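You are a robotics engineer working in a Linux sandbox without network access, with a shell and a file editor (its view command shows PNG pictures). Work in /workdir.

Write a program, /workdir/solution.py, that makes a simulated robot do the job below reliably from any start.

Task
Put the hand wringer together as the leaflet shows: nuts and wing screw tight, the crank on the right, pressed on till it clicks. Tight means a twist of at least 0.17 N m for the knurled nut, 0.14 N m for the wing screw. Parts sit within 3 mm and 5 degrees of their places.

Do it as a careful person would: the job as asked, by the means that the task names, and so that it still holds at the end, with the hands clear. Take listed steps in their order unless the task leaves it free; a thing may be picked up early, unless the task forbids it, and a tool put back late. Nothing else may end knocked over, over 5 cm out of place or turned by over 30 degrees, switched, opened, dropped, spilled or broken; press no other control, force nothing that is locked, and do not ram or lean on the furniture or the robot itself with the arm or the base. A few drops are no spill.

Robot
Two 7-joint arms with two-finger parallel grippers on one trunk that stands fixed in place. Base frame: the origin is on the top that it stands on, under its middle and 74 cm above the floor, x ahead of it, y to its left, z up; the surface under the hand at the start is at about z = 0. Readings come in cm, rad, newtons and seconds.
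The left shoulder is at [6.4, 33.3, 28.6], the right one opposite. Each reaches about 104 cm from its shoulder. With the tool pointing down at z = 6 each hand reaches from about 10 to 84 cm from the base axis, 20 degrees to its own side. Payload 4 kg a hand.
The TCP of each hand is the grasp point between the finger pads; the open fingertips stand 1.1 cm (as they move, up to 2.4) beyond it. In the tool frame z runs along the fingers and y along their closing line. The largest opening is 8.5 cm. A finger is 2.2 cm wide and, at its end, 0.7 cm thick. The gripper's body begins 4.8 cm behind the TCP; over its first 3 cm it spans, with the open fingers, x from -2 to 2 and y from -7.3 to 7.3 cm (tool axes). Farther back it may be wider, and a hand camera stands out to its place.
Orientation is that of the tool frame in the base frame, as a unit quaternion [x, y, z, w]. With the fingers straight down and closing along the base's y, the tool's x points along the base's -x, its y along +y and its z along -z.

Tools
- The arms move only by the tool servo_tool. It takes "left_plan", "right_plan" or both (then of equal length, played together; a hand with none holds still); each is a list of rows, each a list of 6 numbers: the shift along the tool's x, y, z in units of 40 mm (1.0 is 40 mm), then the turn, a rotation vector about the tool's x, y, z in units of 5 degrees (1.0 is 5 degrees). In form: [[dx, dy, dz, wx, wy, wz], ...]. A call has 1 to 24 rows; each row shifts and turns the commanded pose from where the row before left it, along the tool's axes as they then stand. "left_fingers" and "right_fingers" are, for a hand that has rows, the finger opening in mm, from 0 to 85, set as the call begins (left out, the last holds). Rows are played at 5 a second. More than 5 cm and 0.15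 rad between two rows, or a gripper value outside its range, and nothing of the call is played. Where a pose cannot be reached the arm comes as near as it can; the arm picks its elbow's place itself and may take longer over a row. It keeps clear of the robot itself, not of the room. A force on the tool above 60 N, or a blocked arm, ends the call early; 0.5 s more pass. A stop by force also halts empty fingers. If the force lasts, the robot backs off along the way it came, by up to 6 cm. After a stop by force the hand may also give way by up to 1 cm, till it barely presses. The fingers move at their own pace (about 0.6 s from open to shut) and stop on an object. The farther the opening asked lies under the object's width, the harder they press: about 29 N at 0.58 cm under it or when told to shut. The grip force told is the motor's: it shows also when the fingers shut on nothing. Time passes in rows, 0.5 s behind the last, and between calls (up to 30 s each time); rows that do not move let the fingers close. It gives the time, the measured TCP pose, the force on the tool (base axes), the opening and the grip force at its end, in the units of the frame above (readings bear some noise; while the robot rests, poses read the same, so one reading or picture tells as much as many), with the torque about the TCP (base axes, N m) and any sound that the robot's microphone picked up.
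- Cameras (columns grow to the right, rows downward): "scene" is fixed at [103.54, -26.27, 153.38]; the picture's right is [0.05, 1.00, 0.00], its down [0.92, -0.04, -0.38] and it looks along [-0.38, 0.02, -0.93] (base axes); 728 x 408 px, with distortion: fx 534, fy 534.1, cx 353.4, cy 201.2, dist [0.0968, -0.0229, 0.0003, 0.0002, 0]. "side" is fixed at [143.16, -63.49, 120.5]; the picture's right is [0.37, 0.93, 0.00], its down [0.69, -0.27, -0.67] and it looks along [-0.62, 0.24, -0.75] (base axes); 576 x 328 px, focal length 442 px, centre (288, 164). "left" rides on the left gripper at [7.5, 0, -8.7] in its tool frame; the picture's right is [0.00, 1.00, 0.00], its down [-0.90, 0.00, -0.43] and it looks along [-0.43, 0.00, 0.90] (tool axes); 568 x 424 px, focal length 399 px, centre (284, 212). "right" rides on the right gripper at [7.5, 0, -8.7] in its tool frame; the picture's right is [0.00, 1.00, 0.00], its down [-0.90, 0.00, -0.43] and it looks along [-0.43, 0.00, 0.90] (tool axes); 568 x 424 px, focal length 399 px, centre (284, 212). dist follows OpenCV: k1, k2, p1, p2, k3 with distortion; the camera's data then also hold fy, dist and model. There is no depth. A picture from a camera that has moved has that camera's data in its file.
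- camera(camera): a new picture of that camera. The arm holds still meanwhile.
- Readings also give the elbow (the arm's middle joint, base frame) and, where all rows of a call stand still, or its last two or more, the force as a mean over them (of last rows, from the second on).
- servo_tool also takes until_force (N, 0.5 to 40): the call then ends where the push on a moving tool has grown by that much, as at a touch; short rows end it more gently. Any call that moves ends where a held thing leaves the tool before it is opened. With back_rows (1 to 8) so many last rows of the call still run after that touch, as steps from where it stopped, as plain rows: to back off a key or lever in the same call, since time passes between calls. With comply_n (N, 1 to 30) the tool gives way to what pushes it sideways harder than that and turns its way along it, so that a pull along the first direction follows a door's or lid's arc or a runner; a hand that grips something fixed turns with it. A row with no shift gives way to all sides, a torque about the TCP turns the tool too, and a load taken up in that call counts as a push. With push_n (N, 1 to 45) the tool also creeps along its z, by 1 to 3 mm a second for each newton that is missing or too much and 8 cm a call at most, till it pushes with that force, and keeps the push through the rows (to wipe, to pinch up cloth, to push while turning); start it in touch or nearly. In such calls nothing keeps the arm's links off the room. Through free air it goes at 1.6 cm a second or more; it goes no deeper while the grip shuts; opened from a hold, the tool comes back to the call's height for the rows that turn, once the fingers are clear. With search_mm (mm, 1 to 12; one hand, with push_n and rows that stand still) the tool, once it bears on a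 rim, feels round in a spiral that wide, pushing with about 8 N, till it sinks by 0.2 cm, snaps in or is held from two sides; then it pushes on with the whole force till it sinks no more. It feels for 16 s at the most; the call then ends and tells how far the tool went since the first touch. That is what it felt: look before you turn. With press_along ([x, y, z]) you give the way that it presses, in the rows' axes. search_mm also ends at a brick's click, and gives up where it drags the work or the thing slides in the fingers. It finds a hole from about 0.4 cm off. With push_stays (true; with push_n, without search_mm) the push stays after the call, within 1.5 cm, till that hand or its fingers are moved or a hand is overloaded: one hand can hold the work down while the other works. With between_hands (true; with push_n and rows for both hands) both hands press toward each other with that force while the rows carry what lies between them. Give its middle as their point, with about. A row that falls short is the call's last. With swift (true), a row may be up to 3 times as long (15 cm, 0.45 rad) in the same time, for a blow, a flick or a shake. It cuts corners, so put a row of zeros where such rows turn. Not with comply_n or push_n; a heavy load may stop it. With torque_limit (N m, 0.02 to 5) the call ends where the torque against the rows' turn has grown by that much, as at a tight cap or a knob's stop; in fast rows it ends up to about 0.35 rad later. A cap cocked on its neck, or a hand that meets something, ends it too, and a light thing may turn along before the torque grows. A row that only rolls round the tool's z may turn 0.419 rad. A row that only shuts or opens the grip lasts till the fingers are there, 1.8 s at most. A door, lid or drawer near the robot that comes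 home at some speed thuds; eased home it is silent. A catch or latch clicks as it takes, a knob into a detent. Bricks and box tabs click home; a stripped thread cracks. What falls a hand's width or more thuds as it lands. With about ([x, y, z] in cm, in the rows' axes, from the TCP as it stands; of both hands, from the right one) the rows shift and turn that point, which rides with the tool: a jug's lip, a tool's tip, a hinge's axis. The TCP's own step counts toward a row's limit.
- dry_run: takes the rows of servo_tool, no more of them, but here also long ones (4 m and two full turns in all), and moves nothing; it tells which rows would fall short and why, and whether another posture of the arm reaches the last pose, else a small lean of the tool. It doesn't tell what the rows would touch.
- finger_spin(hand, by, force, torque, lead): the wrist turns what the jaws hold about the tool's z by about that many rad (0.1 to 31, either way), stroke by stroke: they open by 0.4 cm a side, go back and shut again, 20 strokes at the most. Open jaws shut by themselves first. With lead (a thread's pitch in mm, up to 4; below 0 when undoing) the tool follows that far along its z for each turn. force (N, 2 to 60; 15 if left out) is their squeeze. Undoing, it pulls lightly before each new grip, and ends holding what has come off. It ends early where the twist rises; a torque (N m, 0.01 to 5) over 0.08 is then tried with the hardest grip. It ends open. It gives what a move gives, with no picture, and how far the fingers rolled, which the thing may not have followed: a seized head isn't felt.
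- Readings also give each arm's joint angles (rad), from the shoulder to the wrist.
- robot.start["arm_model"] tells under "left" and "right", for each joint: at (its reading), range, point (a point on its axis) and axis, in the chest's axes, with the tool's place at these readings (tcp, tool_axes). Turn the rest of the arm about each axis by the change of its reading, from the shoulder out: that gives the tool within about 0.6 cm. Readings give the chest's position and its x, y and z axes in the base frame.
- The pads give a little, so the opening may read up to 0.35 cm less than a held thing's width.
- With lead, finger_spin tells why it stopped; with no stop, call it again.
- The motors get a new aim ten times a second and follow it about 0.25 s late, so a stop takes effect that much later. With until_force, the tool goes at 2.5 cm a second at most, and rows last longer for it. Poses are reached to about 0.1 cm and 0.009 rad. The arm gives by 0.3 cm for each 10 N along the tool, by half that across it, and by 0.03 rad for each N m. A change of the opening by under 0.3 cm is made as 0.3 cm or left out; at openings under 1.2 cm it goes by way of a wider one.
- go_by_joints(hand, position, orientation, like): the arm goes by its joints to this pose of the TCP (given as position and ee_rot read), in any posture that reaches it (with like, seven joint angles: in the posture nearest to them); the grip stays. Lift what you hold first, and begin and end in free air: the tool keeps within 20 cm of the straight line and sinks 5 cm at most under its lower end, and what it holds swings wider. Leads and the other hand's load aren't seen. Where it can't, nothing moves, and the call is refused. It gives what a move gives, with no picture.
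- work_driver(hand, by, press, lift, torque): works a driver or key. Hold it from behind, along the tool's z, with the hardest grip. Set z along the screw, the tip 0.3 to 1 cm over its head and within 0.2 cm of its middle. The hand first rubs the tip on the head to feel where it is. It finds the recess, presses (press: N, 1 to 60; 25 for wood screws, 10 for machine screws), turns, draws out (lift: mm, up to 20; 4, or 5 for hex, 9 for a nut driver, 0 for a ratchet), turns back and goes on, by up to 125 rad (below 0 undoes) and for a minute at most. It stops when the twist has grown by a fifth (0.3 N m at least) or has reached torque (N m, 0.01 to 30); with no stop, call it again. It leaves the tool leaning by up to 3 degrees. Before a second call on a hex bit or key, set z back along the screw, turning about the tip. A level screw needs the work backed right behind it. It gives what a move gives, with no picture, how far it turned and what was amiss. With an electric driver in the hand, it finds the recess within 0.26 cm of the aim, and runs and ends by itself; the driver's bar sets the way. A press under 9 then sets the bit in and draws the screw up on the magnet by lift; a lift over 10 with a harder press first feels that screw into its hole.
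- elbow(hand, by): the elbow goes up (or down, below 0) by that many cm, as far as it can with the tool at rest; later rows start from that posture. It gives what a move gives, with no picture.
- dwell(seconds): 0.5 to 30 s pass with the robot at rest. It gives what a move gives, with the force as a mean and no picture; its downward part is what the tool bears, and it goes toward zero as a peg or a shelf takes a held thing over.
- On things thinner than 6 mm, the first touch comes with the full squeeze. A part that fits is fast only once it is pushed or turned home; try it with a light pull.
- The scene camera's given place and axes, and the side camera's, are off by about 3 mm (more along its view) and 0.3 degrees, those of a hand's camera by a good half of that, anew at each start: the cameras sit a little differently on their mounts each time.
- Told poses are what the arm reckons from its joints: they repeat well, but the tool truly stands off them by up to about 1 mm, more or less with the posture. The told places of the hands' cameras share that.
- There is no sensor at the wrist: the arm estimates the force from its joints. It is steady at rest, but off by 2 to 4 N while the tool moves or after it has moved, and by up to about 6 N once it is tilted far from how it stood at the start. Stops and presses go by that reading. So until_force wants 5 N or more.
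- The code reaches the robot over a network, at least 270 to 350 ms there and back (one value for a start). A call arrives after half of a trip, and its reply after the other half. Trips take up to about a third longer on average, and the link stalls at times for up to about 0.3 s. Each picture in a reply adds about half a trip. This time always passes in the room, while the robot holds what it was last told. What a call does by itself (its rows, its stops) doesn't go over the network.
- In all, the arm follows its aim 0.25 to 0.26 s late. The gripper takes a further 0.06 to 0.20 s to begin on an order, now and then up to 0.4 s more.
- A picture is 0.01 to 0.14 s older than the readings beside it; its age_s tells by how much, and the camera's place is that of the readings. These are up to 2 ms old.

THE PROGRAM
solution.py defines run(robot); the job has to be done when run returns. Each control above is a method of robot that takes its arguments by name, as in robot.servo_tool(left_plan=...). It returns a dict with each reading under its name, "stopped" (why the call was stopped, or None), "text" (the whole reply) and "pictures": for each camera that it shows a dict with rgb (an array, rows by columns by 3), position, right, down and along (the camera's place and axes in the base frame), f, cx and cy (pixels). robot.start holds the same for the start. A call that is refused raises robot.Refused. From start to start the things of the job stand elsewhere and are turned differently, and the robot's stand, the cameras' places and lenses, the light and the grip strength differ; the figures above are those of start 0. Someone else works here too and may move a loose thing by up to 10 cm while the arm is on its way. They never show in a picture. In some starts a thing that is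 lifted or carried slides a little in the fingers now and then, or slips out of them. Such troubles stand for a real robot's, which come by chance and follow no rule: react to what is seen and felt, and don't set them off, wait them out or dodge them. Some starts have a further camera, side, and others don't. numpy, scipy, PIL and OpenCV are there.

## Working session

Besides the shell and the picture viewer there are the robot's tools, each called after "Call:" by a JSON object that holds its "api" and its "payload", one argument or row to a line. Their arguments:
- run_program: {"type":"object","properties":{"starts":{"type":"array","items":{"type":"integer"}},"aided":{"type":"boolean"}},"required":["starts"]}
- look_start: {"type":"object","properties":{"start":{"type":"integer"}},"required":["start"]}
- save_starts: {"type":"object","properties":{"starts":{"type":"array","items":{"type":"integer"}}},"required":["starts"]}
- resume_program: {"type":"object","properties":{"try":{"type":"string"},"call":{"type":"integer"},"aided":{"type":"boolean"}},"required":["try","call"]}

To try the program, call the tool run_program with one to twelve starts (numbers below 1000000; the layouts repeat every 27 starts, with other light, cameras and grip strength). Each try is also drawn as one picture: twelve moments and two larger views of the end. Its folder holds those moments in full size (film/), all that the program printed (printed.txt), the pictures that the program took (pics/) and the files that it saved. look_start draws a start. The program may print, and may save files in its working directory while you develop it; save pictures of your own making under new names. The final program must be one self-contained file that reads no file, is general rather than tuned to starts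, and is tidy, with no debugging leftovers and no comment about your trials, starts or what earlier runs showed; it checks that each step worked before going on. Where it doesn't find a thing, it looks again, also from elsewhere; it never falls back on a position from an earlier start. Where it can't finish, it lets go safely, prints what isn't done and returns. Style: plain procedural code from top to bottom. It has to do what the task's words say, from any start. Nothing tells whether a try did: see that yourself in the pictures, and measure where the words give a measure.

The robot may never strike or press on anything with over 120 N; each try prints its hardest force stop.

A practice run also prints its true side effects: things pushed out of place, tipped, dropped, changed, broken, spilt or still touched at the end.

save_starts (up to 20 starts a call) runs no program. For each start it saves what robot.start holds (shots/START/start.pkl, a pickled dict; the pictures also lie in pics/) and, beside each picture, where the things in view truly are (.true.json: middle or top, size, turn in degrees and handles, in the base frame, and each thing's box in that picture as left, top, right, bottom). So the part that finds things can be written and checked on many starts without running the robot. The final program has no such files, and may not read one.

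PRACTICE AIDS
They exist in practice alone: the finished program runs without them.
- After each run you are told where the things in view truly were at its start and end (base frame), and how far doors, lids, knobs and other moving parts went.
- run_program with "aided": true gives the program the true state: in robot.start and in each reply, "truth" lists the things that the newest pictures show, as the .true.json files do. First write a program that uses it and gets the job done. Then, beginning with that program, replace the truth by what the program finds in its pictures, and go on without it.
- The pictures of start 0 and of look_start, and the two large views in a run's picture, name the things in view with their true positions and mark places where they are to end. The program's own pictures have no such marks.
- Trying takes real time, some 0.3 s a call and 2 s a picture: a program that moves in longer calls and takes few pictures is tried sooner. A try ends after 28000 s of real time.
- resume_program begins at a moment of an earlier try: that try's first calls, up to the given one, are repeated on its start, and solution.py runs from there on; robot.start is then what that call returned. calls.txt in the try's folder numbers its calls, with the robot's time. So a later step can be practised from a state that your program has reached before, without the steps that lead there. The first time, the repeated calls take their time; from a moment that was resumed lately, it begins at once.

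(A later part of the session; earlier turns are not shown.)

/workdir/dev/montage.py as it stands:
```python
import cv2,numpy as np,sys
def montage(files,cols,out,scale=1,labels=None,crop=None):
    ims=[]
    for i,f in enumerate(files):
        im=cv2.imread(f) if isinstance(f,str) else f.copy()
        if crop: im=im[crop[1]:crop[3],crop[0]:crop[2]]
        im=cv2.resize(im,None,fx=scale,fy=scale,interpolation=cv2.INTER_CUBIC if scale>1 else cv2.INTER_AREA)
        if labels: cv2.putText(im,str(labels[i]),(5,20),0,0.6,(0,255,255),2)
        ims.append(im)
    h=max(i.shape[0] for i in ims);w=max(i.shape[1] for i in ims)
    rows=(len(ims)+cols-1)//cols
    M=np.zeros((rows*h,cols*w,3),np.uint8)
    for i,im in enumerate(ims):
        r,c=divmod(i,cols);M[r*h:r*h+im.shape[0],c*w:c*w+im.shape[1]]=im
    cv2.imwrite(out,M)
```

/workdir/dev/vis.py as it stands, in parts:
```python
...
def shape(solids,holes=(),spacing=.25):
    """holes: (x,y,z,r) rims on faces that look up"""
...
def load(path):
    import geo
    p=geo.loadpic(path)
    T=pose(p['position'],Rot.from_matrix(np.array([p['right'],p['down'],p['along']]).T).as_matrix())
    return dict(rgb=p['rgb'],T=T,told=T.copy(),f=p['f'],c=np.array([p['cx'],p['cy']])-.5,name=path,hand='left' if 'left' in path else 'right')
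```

View /workdir/v/a.png

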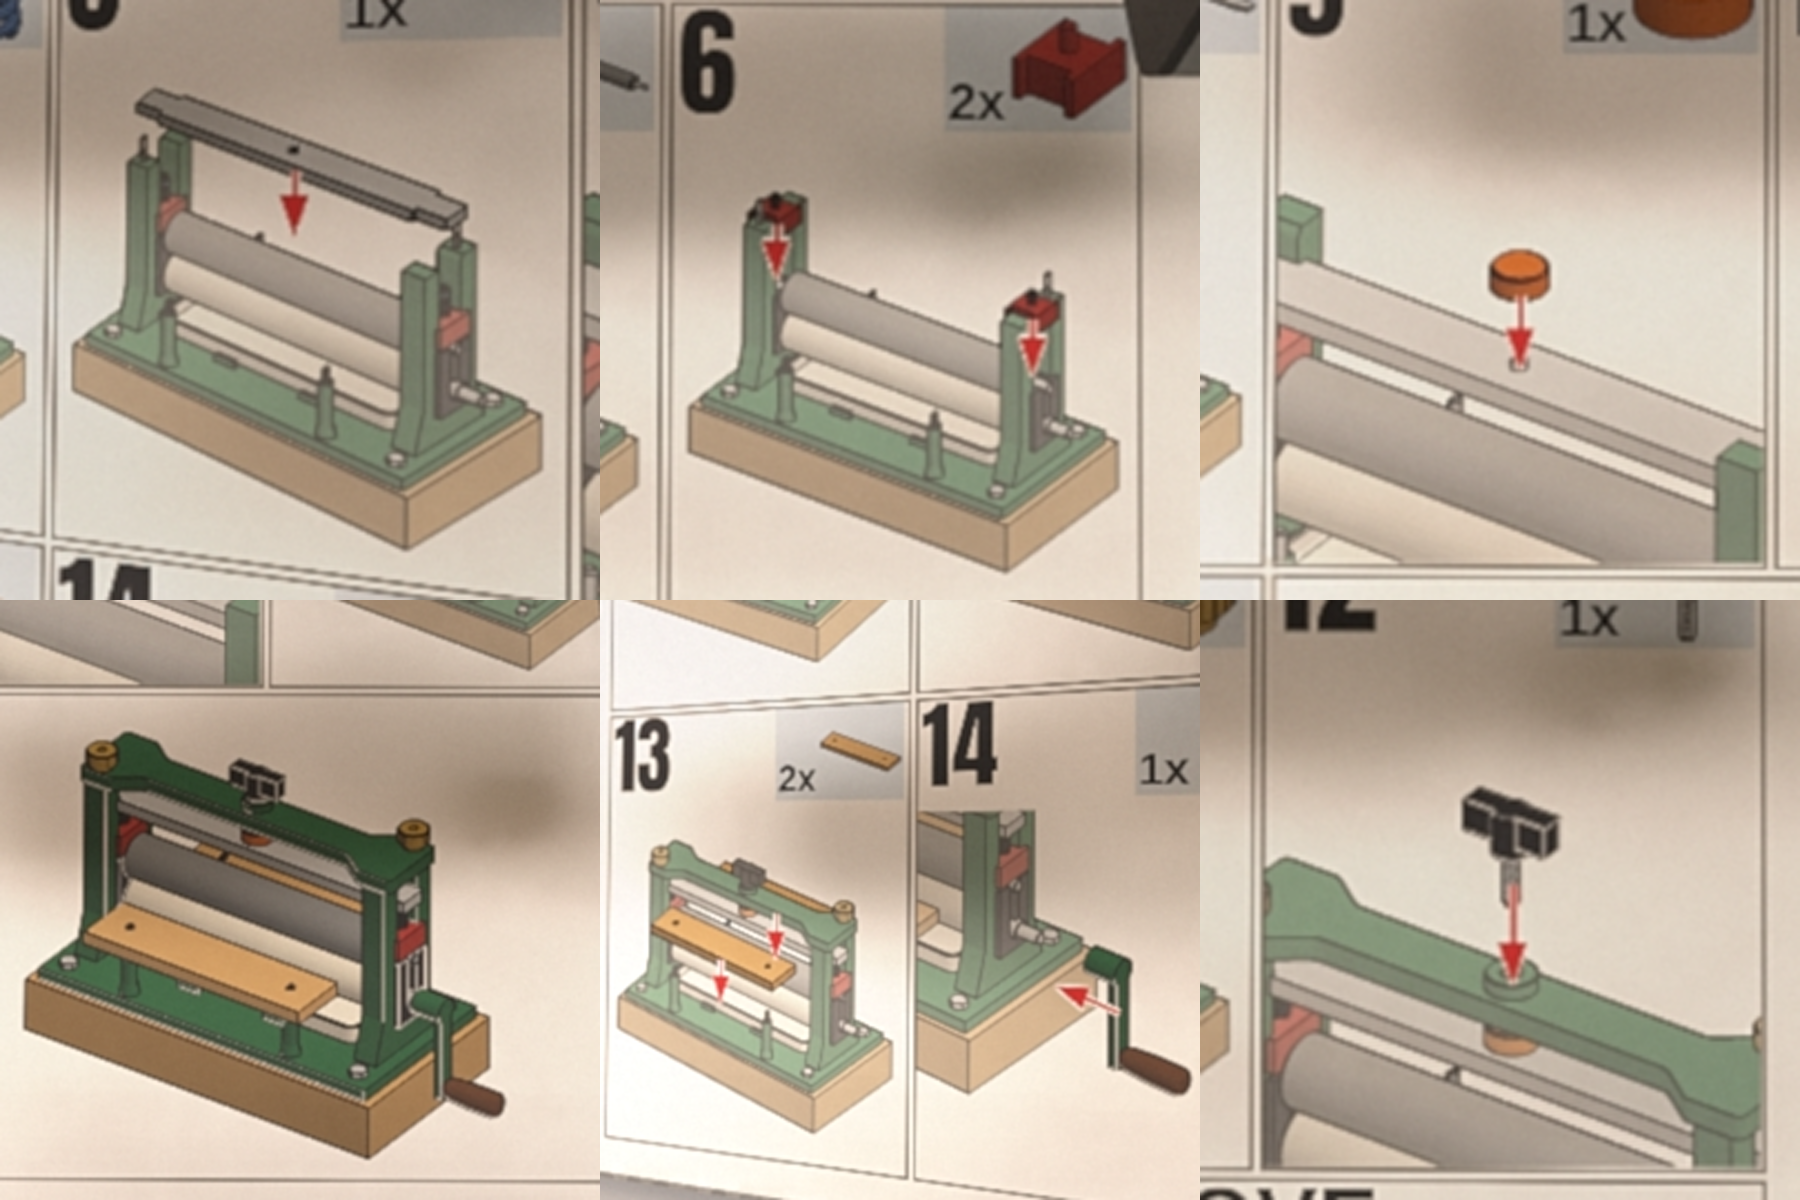

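```bash
cd /workdir; cat runs/007_start0/log.txt | cut -c1-330; ls runs/007_start0; head -20 runs/007_start0/calls.txt | cut -c1-200
```

```text
move left [35. 25. 40.] err [ 0.04 -0.08 -0.02] [0. 0. 0.] F [0.2, -0.6, -1.4] w 8.53 0.0 q [ 0.51 -0.04  0.23  1.6   0.01  1.58  2.86] None left joints allow a turn about the tool's z of: [0.175, -5.934]
jump right [ 58 -16  40] err [0.01 0.03 0.  ] [ 0.04  0.72 -0.89  0.67  0.57  1.9   0.99] None 
move right [ 58. -12.  22.] err [ 0.01 -0.06 -0.06] [0. 0. 0.] F [-1.5, -0.3, 1.1] w 8.53 0.1 q [-0.02  0.82 -0.89  1.17  0.61  1.41  0.78] None right joints allow a turn about the tool's z of: [4.712, -2.443]
jump left [61.03  8.92 29.  ] err [ 0.02 -0.08  0.05] [-0.18  1.29 -0.43  0.74 -1.    1.87 -2.73] None 
5.25 0.0 36.0
2.03 0.0 38.2
move right [ 58. -12.  22.] err [ 0.02 -0.06 -0.03] [ 0.    0.   -0.11] F [0.8, 1.0, -1.8] w 2.03 0.1 q [ 0.13  0.72 -0.52  1.18  0.34  1.32 -0.61] None right joints allow a turn about the tool's z of: [3.142, -4.014]
8.53 0.0 44.3
move right [ 58. -12.  10.] err [ 0.11 -0.06  0.04] [0.   0.   0.11] F [-1.0, 1.1, 0.6] w 8.53 0.1 q [ 0.13  0.85 -0.48  1.35  0.41  1.04 -0.68] None right joints allow a turn about the tool's z of: [3.316, -4.189]
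move right [ 58. -12.  10.] err [-0.09 -0.02  0.04] [-0.   -0.32 -0.08] F [-1.0, -1.0, -0.8] w 8.53 0.0 q [-0.03  0.95 -0.83  1.35  0.73  1.15  0.68] None right joints allow a turn about the tool's z of: [4.887, -2.618]
[ 57.92 -12.01  10.04] [57.85 -4.47 18.77]
[ 57.92 -12.01  10.04] [57.85 -4.48 18.77]
[ 57.92 -12.01  10.04] [57.85 -4.48 18.77]
[ 57.92 -12.01  10.04] [57.85 -4.48 18.77]
[ 57.94 -11.89  10.06] [57.87 -4.36 18.76]
[ 57.94 -11.9   10.06] [57.87 -4.37 18.77]
[ 57.94 -11.9   10.05] [57.87 -4.37 18.77]
[ 57.94 -11.79  10.04] [57.85 -4.26 18.75]
[ 57.9  -11.79  21.95] [57.84 -4.29 30.68]
[ 58.01 -11.81  10.12] [57.93 -4.3  18.82]
[ 57.99 -11.8   10.08] [57.93 -4.3  18.8 ]
[ 57.91 -11.77  22.  ] [57.82 -4.22 30.71]
[ 57.98 -11.85  10.08] [57.9  -4.32 18.83]
[ 57.97 -11.85  10.08] [57.89 -4.32 18.81]
[ 57.88 -11.72  22.13] [57.78 -4.26 30.88]
[ 57.91 -11.81  10.07] [57.83 -4.3  18.79]
[ 57.9  -11.82  10.1 ] [57.82 -4.3  18.81]
clock: 80.5
left_position: [61.07, 8.94, 29.03]
left_ee_rot: [0.158, 0.69, -0.689, -0.156]
left_ft_force: [0.0, -0.1, 0.2]
left_mean force: [0.05, 0.1, 0.25]
left_moment: [-0.04, -0.01, 0.29]
left_width: 8.53
left_finger_force: 0.1
left_joint angles: [-0.185, 1.286, -0.431, 0.737, -0.997, 1.871, -2.733]
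left_elbow: [45.52, 41.0, 40.69]
right_position: [57.9, -11.82, 10.1]
right_ee_rot: [0.708, 0.706, 0.001, 0.003]
right_ft_force: [-1.1, -0.2, 0.7]
right_mean force: [-1.14, -0.15, 0.83]
right_moment: [-0.05, -0.07, 0.17]
right_width: 8.53
right_finger_force: 0.0
right_joint angles: [-0.03, 0.956, -0.848, 1.351, 0.738, 1.155, 0.668]
right_elbow: [40.1, -34.69, 53.29]
right joints allow a turn about the tool's z of: [4.887, -2.618]
chest position: [0.01, 0.01, 28.58]
chest axes: [[1.0, 0.0, 0.0], [0.0, 1.0, 0.0], [0.0, 0.0, 1.0]] dict_keys(['stopped', 'text', 'clock', 'left_position', 'left_ee_rot', 'left_ft_force', 'left_mean force', 'left_moment', 'left_width', 'left_finger_force', 'left_joint angles', 'left_elbow', 'right_position', 'right_ee_rot', 'right_ft_force', 'right_mean force', 'r
calls.txt
film
film.png
log.txt
pics
printed.txt
solution.py
1 3.0 s servo_tool
2 14.0 s go_by_joints
3 16.0 s servo_tool
4 33.8 s go_by_joints
5 34.1 s camera
6 36.0 s servo_tool
7 36.3 s camera
8 38.2 s servo_tool
9 38.5 s camera
10 41.9 s servo_tool
11 42.1 s camera
12 44.3 s servo_tool
13 45.7 s servo_tool
14 46.0 s camera
15 49.3 s servo_tool
16 49.6 s camera
17 50.8 s servo_tool
18 51.0 s camera
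19 52.2 s servo_tool
20 52.5 s camera
```

```bash
cd /workdir; python -c "
import sys;sys.path.insert(0,'dev')
from montage import *
montage([f'shots/{s}/pics/000_scene.png' for s in range(1,17)],4,'v/a.png',.68,list(range(1,17)))
"; ls shots/1/pics
```

```text
000_left.json
000_left.png
000_left.true.json
000_right.json
000_right.png
000_right.true.json
000_scene.json
000_scene.png
000_scene.true.json
000_side.json
000_side.png
000_side.true.json
```

View /workdir/v/a.png

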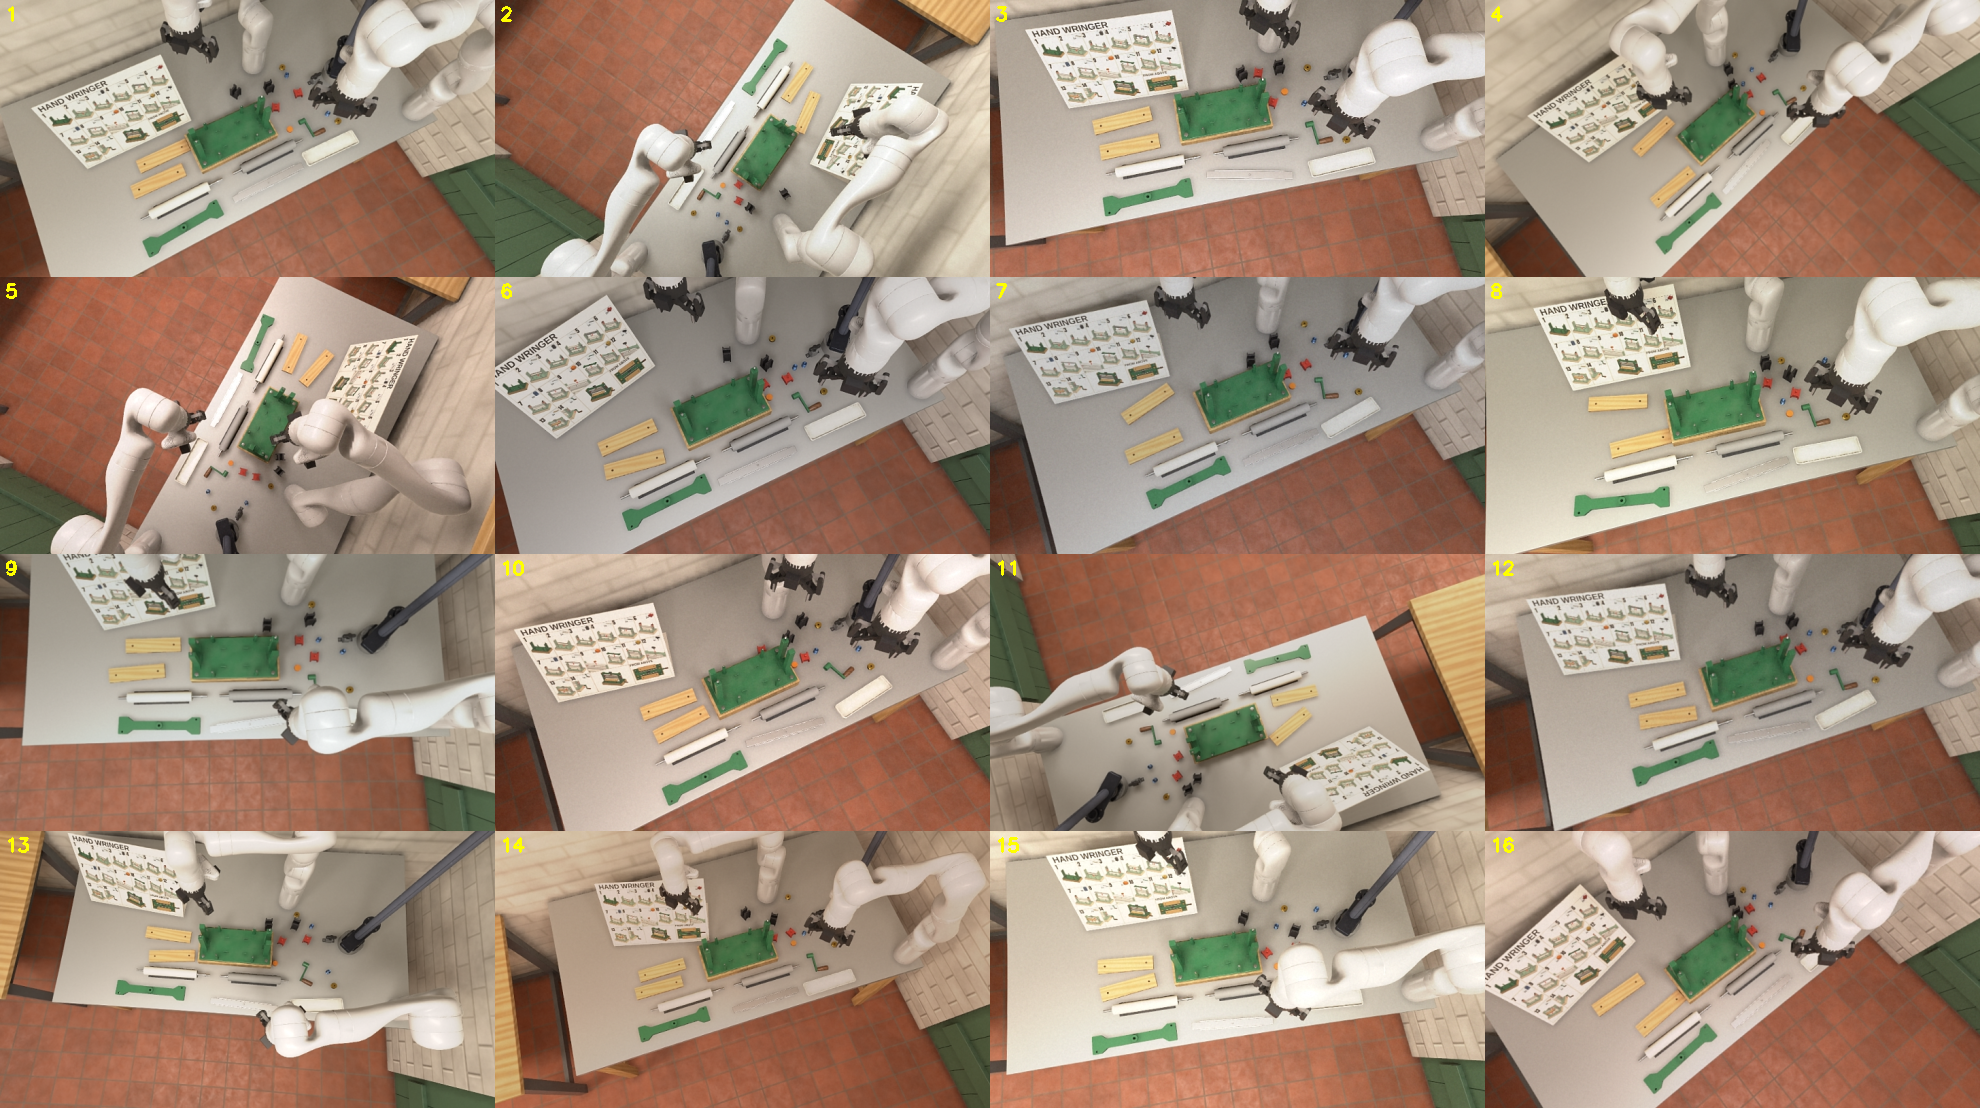

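```bash
cd /workdir; python - <<'E'
import pickle,numpy as np
from scipy.spatial.transform import Rotation as R
np.set_printoptions(precision=1,suppress=True,linewidth=200)
for s in range(27):
    d=pickle.load(open(f'shots/{s}/start.pkl','rb'))
    print(s,*[f"{np.array(d[h+'_position'])} {R.from_quat(d[h+'_ee_rot']).as_matrix()[:,0]} {np.array(d[h+'_joint angles'])}" for h in('left','right')],list(d['pictures']),d['pictures']['scene']['rgb'].shape[:2],round(d['pictures']['scene']['f']),d['pictures']['left']['f'],d['arm_model']['right']['point'][0])
E
cat runs/006_start0/log.txt | cut -c1-420 | head -40
```

```text
0 [37.  -6.7 41.1] [-1. -0. -0.] [ 0.9  0.5  0.1  0.9 -0.   1.8  2.3] [ 42.4 -46.2  38.1] [-1.  0. -0.] [ 0.5  0.3  1.2  1.5 -0.2  1.6 -2.5] ['scene', 'right', 'left', 'side'] (408, 728) 534 398.9 [6.0, -33.0, -12.83]
1 [37.5 -3.5 45.4] [-1.  0.  0.] [ 0.9  0.4  0.2  0.8 -0.1  1.9  2.3] [ 32.7 -43.4  43.4] [-1. -0. -0.] [-0.5 -0.1 -0.2  1.5 -0.   1.7 -2.8] ['scene', 'right', 'left', 'side'] (408, 728) 474 398.9 [6.0, -33.0, -12.83]
2 [45.8 -3.5 37.3] [-1.  0.  0.] [ 0.7  0.6 -0.2  0.9  0.1  1.7  2.3] [ 42.7 -55.8  35.7] [-1.  0.  0.] [-0.   0.3  0.7  1.4 -0.2  1.5 -2.4] ['scene', 'right', 'left', 'side'] (408, 728) 382 398.9 [6.0, -33.0, -12.83]
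3 [37.6 -1.1 44.5] [-1.  0. -0.] [ 0.8  0.4  0.   0.9 -0.   1.8  2.3] [ 27.6 -25.5  44.3] [-1. -0. -0.] [ 1.3 -0.3  0.6  1.6  0.2  1.8  2.5] ['scene', 'right', 'left', 'side'] (408, 728) 541 398.9 [6.0, -33.0, -12.83]
4 [45.9 -2.4 40.1] [-1.  0.  0.] [ 0.5  0.6 -0.5  0.8  0.3  1.8  2.3] [ 42.6 -44.2  40. ] [-1.  0. -0.] [ 0.5  0.2  1.1  1.4 -0.2  1.6 -2.6] ['scene', 'right', 'left', 'side'] (408, 728) 434 398.9 [6.0, -33.0, -12.83]
5 [46.  -1.  39.7] [-1.  0.  0.] [ 0.6  0.5 -0.2  0.8  0.1  1.8  2.4] [ 32.8 -32.2  43.6] [-1. -0.  0.] [ 1.9 -0.6  0.9  1.6  0.5  1.9  2.3] ['scene', 'right', 'left', 'side'] (408, 728) 392 398.9 [6.0, -33.0, -12.83]
6 [37.6 -0.7 45.4] [-1.  0.  0.] [ 0.7  0.4 -0.2  0.9  0.1  1.9  2.3] [ 30.1 -45.2  41.6] [-1.  0.  0.] [-1.3 -0.1 -0.7  1.6 -0.1  1.6 -2.5] ['scene', 'right', 'left', 'side'] (408, 728) 520 398.9 [6.0, -33.0, -12.83]
7 [37.4 -4.2 45.4] [-1. -0. -0.] [ 0.9  0.5 -0.   0.8  0.   1.9  2.3] [ 38.7 -49.4  40.3] [-1.  0.  0.] [ 0.1  0.1  0.6  1.4 -0.1  1.6 -2.6] ['scene', 'right', 'left', 'side'] (408, 728) 541 398.9 [6.0, -33.0, -12.83]
8 [37.7 -0.2 45.4] [-1. -0. -0.] [ 0.9  0.4  0.1  0.9 -0.   1.9  2.4] [ 39.5 -54.   36.4] [-1.  0.  0.] [-0.2  0.2  0.5  1.5 -0.1  1.5 -2.5] ['scene', 'right', 'left', 'side'] (408, 728) 541 398.9 [6.0, -33.0, -12.83]
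9 [45.9 -2.8 36.3] [-1. -0.  0.] [ 0.8  0.6  0.1  0.9 -0.1  1.7  2.5] [ 45.5 -51.3  37.6] [-1.  0.  0.] [ 0.1  0.3  0.8  1.3 -0.2  1.6 -2.5] ['scene', 'right', 'left', 'side'] (408, 728) 485 398.9 [6.0, -33.0, -12.83]
10 [37.6 -1.6 45.5] [-1.  0. -0.] [ 0.8  0.4  0.   0.9 -0.   1.9  2.3] [ 27.8 -25.4  44.3] [-1.  0.  0.] [ 1.3 -0.3  0.6  1.6  0.2  1.8  2.5] ['scene', 'right', 'left', 'side'] (408, 728) 541 398.9 [6.0, -33.0, -12.83]
11 [45.2 -8.1 32.4] [-1.  0.  0.] [ 0.8  0.6  0.   0.9 -0.   1.6  2.3] [ 36.4 -53.2  36.8] [-1. -0.  0.] [-0.2  0.1  0.5  1.5 -0.1  1.5 -2.5] ['scene', 'right', 'left', 'side'] (408, 728) 436 398.9 [6.0, -33.0, -12.83]
12 [37.4 -3.9 45.4] [-1.  0.  0.] [ 0.9  0.5  0.   0.8 -0.   1.9  2.3] [ 34.6 -46.7  36.5] [-1.  0.  0.] [-0.3  0.   0.1  1.7 -0.   1.5 -2.7] ['scene', 'right', 'left', 'side'] (408, 728) 541 398.9 [6.0, -33.0, -12.83]
13 [54.1  4.6 34.5] [-1.  0.  0.] [ 0.4  0.6 -0.3  0.8  0.2  1.7  2.5] [ 45.  -43.7  35.8] [-1. -0. -0.] [ 0.6  0.3  1.2  1.5 -0.3  1.5 -2.5] ['scene', 'right', 'left', 'side'] (408, 728) 442 398.9 [6.0, -33.0, -12.83]
14 [37.6 -1.5 44.9] [-1.  0.  0.] [ 0.8  0.4 -0.1  0.9  0.   1.8  2.3] [ 45.  -50.6  35.7] [-1.  0. -0.] [ 0.2  0.3  0.9  1.4 -0.3  1.5 -2.4] ['scene', 'right', 'left', 'side'] (408, 728) 541 398.9 [6.0, -33.0, -12.83]
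15 [45.7 -4.9 37.2] [-1. -0. -0.] [ 0.7  0.6 -0.   0.8  0.   1.7  2.4] [ 33.5 -50.7  40.7] [-1.  0.  0.] [-0.4  0.   0.2  1.5 -0.   1.6 -2.6] ['scene', 'right', 'left', 'side'] (408, 728) 494 398.9 [6.0, -33.0, -12.83]
16 [46.  -0.5 40. ] [-1. -0.  0.] [ 0.6  0.5 -0.1  0.8  0.1  1.8  2.4] [ 39.8 -48.5  40.3] [-1. -0. -0.] [ 0.1  0.1  0.6  1.4 -0.1  1.6 -2.6] ['scene', 'right', 'left', 'side'] (408, 728) 504 398.9 [6.0, -33.0, -12.83]
17 [37.6 -1.8 44.4] [-1.  0.  0.] [ 0.9  0.4  0.1  0.9 -0.1  1.8  2.3] [ 41.9 -46.6  40. ] [-1. -0. -0.] [ 0.5  0.2  1.1  1.4 -0.2  1.6 -2.5] ['scene', 'right', 'left', 'side'] (408, 728) 541 398.9 [6.0, -33.0, -12.83]
18 [45.9 -2.2 39. ] [-1.  0.  0.] [ 0.7  0.6  0.1  0.8 -0.   1.8  2.4] [ 36.4 -46.6  40.6] [-1. -0. -0.] [-0.1  0.   0.3  1.5 -0.   1.6 -2.7] ['scene', 'right', 'left', 'side'] (408, 728) 541 398.9 [6.0, -33.0, -12.83]
19 [37.1 -6.2 45.4] [-1.  0. -0.] [ 0.8  0.5 -0.3  0.7  0.1  1.9  2.2] [ 42.3 -46.3  36.7] [-1.  0. -0.] [ 0.5  0.3  1.1  1.5 -0.2  1.5 -2.5] ['scene', 'right', 'left', 'side'] (408, 728) 541 398.9 [6.0, -33.0, -12.83]
20 [45.7 -4.9 37.8] [-1.  0.  0.] [ 0.7  0.6 -0.1  0.8  0.   1.7  2.4] [ 39.6 -48.6  37.7] [-1.  0.  0.] [ 0.1  0.1  0.6  1.5 -0.1  1.5 -2.6] ['scene', 'right', 'left', 'side'] (408, 728) 541 398.9 [6.0, -33.0, -12.83]
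21 [45.8 -4.8 37.9] [-1.  0. -0.] [ 0.7  0.6 -0.   0.8  0.   1.7  2.4] [ 31.2 -33.7  40.8] [-1. -0. -0.] [ 1.4 -0.4  0.9  1.7  0.3  1.7  2.6] ['scene', 'right', 'left', 'side'] (408, 728) 541 398.9 [6.0, -33.0, -12.83]
22 [37.6 -2.6 45.4] [-1.  0. -0.] [ 0.9  0.4  0.2  0.8 -0.1  1.9  2.3] [ 36.5 -45.   43.5] [-1. -0. -0.] [-0.   0.   0.4  1.4 -0.   1.7 -2.7] ['scene', 'right', 'left', 'side'] (408, 728) 499 398.9 [6.0, -33.0, -12.83]
23 [37.6 -1.  45.4] [-1.  0.  0.] [ 0.7  0.4 -0.2  0.9  0.1  1.9  2.3] [ 33.5 -42.7  45.3] [-1.  0. -0.] [-0.4 -0.  -0.   1.4 -0.   1.8 -2.8] ['scene', 'right', 'left', 'side'] (408, 728) 488 398.9 [6.0, -33.0, -12.83]
24 [37.5 -2.7 45.4] [-1. -0.  0.] [ 0.9  0.4  0.1  0.8 -0.1  1.9  2.3] [ 39.7 -51.1  38.6] [-1.  0.  0.] [ 0.   0.2  0.7  1.4 -0.1  1.6 -2.5] ['scene', 'right', 'left', 'side'] (408, 728) 541 398.9 [6.0, -33.0, -12.83]
25 [46.  -2.  40.1] [-1.  0.  0.] [ 0.7  0.6  0.   0.8 -0.   1.8  2.4] [ 31.3 -33.6  42.3] [-1.  0.  0.] [ 1.4 -0.4  0.9  1.6  0.3  1.8  2.6] ['scene', 'right', 'left', 'side'] (408, 728) 455 398.9 [6.0, -33.0, -12.83]
26 [46.  -1.7 41.8] [-1. -0.  0.] [ 0.7  0.6 -0.1  0.7  0.1  1.9  2.4] [ 39.5 -48.6  40. ] [-1. -0. -0.] [ 0.1  0.1  0.6  1.4 -0.1  1.6 -2.6] ['scene', 'right', 'left', 'side'] (408, 728) 387 398.9 [6.0, -33.0, -12.83]
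move left [35. 25. 40.] err [ 0.04 -0.08 -0.02] [0. 0. 0.] F [0.2, -0.6, -1.4] w 8.53 0.0 q [ 0.51 -0.04  0.23  1.6   0.01  1.58  2.86] None left joints allow a turn about the tool's z of: [0.175, -5.934]
jump right [ 58 -16  14] err [-10.08 -18.92   4.84] [ 0.03  0.73 -0.35  1.43  0.56  1.58 -0.5 ] stopped (right hand): the arm was blocked (hand on something outside); the commanded pose is now the measured one stops so far: 1 | stopped (right hand): the arm was blocked (hand on something outside); the commanded pose is now the measured one
[-0.21  1.37 -0.44  0.72 -0.94  1.88 -2.67] True
[-0.49  0.96 -0.45  2.13 -1.77  1.19  1.55] True
[-0.34  0.77 -0.39  1.52 -0.95  1.19 -1.02] True
[-0.71  1.95 -1.41  1.39 -0.34  1.04  2.15] True
jump left [61.03 10.92 24.  ] err [-0.01  0.06 -0.01] [-0.21  1.36 -0.4   0.73 -0.97  1.89 -2.66] None stops so far: 1
5.67 14.0 33.9
2.73 21.5 40.6
move right [ 58. -16.  14.] err [ -9.54 -20.88   7.06] [-32.81  20.32  -1.05] F [-3.0, -4.2, 6.1] w 2.13 3.0 q [ 0.02  0.73 -0.37  1.39  0.62  1.66 -0.53] stopped in row 4 (right hand): the arm was blocked (hand on something outside); the commanded pose is now the measured one right joints allow a turn about the tool's z of: [4.014, -3.84] | stops so far: 2 | stopped in row 4 (right hand): the arm was blocked (hand o
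8.48 0.1 46.2
[ 48.46 -36.9   21.08]
[ 48.46 -36.9   21.08]
[ 48.46 -36.9   21.08]
[ 48.46 -36.9   21.08]
[ 48.46 -36.9   21.08]
[ 48.46 -36.9   21.08]
[ 48.5  -36.73  20.86]
[ 48.49 -36.76  20.84]
[ 48.58 -36.75  20.83]
[ 48.57 -36.76  20.83]
move right [ 45. -45.  40.] err [ 0.14 -0.06  0.03] [0.51 0.15 0.11] F [-0.3, 0.0, -1.4] w 8.48 0.1 q [-0.14  0.47 -0.37  1.18  0.66  1.97 -0.13] None right joints allow a turn about the tool's z of: [3.142, -3.142] | stops so far: 2
move right [ 26. -52.  45.] err [ 0.   -0.04  0.06] [-0.19 -0.17 -0.03] F [0.7, 1.3, -0.9] w 8.48 0.0 q [-0.75 -0.08  0.01  1.48  0.    1.74 -0.02] None right joints allow a turn about the tool's z of: [2.967, -3.142] | stops so far: 2
jump left [25  0 30] err [0.04 0.   0.04] [ 0.87  0.2  -0.21  1.66  0.04  1.28 -0.3 ] None stops so far: 2
dry left [5.8, -7, 6] [ 0.  0. -1.] [ 0.71 -0.71  0.  ] every row is in reach ['stopped', 'text', 'every row is in reach', 'pictures']
dry left [5.8, -7, 6] [-0.17  0.   -0.98] [ 0.7  -0.71 -0.12] every row is in reach ['stopped', 'text', 'every row is in reach', 'pictures']
dry left [5.8, -7, 6] [-0.34  0.   -0.94] [ 0.66 -0.71 -0.24] every row is in reach ['stopped', 'text', 'every row is in reach', 'pictures']
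dry left [5.8, -7, 6] [ 0.  0. -1.] [0.71 0.71 0.  ] left hand would fall short: row 1 (row 1: the arm would meet the robot's body; short by 1.6 cm and 0.07 rad; no clear posture reaches the last pose from here; it does with the tool turned by [0.192, 0.192, 0.0] rad about the base axes) ['stopped', 'text', 'left hand would fall short', 'pictures']
dry left [5.8, -7, 6] [-0.17  0.   -0.98] [ 0.7   0.71 -0.12] left hand would fall short: row 1 (row 1: the arm would meet the robot's body; short by 0.5 cm and 0.017 rad; no clear posture reaches the last pose from here; it does with the tool turned by [0.175, 0.192, -0.035] rad about the base axes) ['stopped', 'text', 'left hand would fall short', 'pictures']
dry left [5.8, -7, 6] [-0.34  0.   -0.94] [ 0.66  0.71 -0.24] every row is in reach ['stopped', 'text', 'every row is in reach', 'pictures']
dry left [5.8, -7, 6] [ 0.  0. -1.] [1. 0. 0.] every row is in reach ['stopped', 'text', 'every row is in reach', 'pictures']
dry left [5.8, -7, 6] [-0.17  0.   -0.98] [ 0.98  0.   -0.17] every row is in reach ['stopped', 'text', 'every row is in reach', 'pictures']
dry left [5.8, -7, 6] [-0.34  0.   -0.94] [ 0.94  0.   -0.34] every row is in reach ['stopped', 'text', 'every row is in reach', 'pictures']
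move left [16. -7. 20.] err [-0.02 -0.04 -0.07] [0.11 0.04 0.03] F [1.4, 0.4, 0.3] w 8.53 0.1 q [ 1.34  0.36  0.02  1.78 -0.01  1.   -2.1 ] None left joints allow a turn about the tool's z of: [6.283, -1.571] | stops so far: 2
dry left [5.8, -7, 6] [ 0.  0. -1.] [ 0.71 -0.71  0.  ] every row is in reach ['stopped', 'text', 'every row is in reach', 'pictures']
dry left [5.8, -7, 6] [ 0.  0. -1.] [0.71 0.71 0.  ] left hand would fall short: row 1 (row 1: the arm would meet the robot's body; short by 1.5 cm and 0.0 rad; no clear posture reaches the last pose from here; it does with the tool turned by [0.192, 0.192, 0.0] rad about the base axes) ['stopped', 'text', 'left hand would fall short', 'pictures']
dry left [5.8, -7, 6] [ 0.  0. -1.] [1. 0. 0.] every row is in reach ['stopped', 'text', 'every row is in reach', 'pictures']
dry left [9, -23, 2] [ 0.  0. -1.] [0.71 0.71 0.  ] every row is in reach ['stopped', 'text', 'every row is in reach', 'pictures']
dry left [9, -23, 2] [ 0.  0. -1.] [0. 1. 0.] left hand would fall short: row 1 (row 1: the arm would meet the other arm; short by 0.7 cm and 0.017 rad; no clear posture reaches the last pose from here; it does with the tool turned by [0.0, 0.262, 0.0] rad about the base axes) ['stopped', 'text', 'left hand would fall short', 'pictures']
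dry left [1.5, -20, 2] [ 0.  0. -1.] [0.71 0.71 0.  ] every row is in reach ['stopped', 'text', 'every row is in reach', 'pictures']
```

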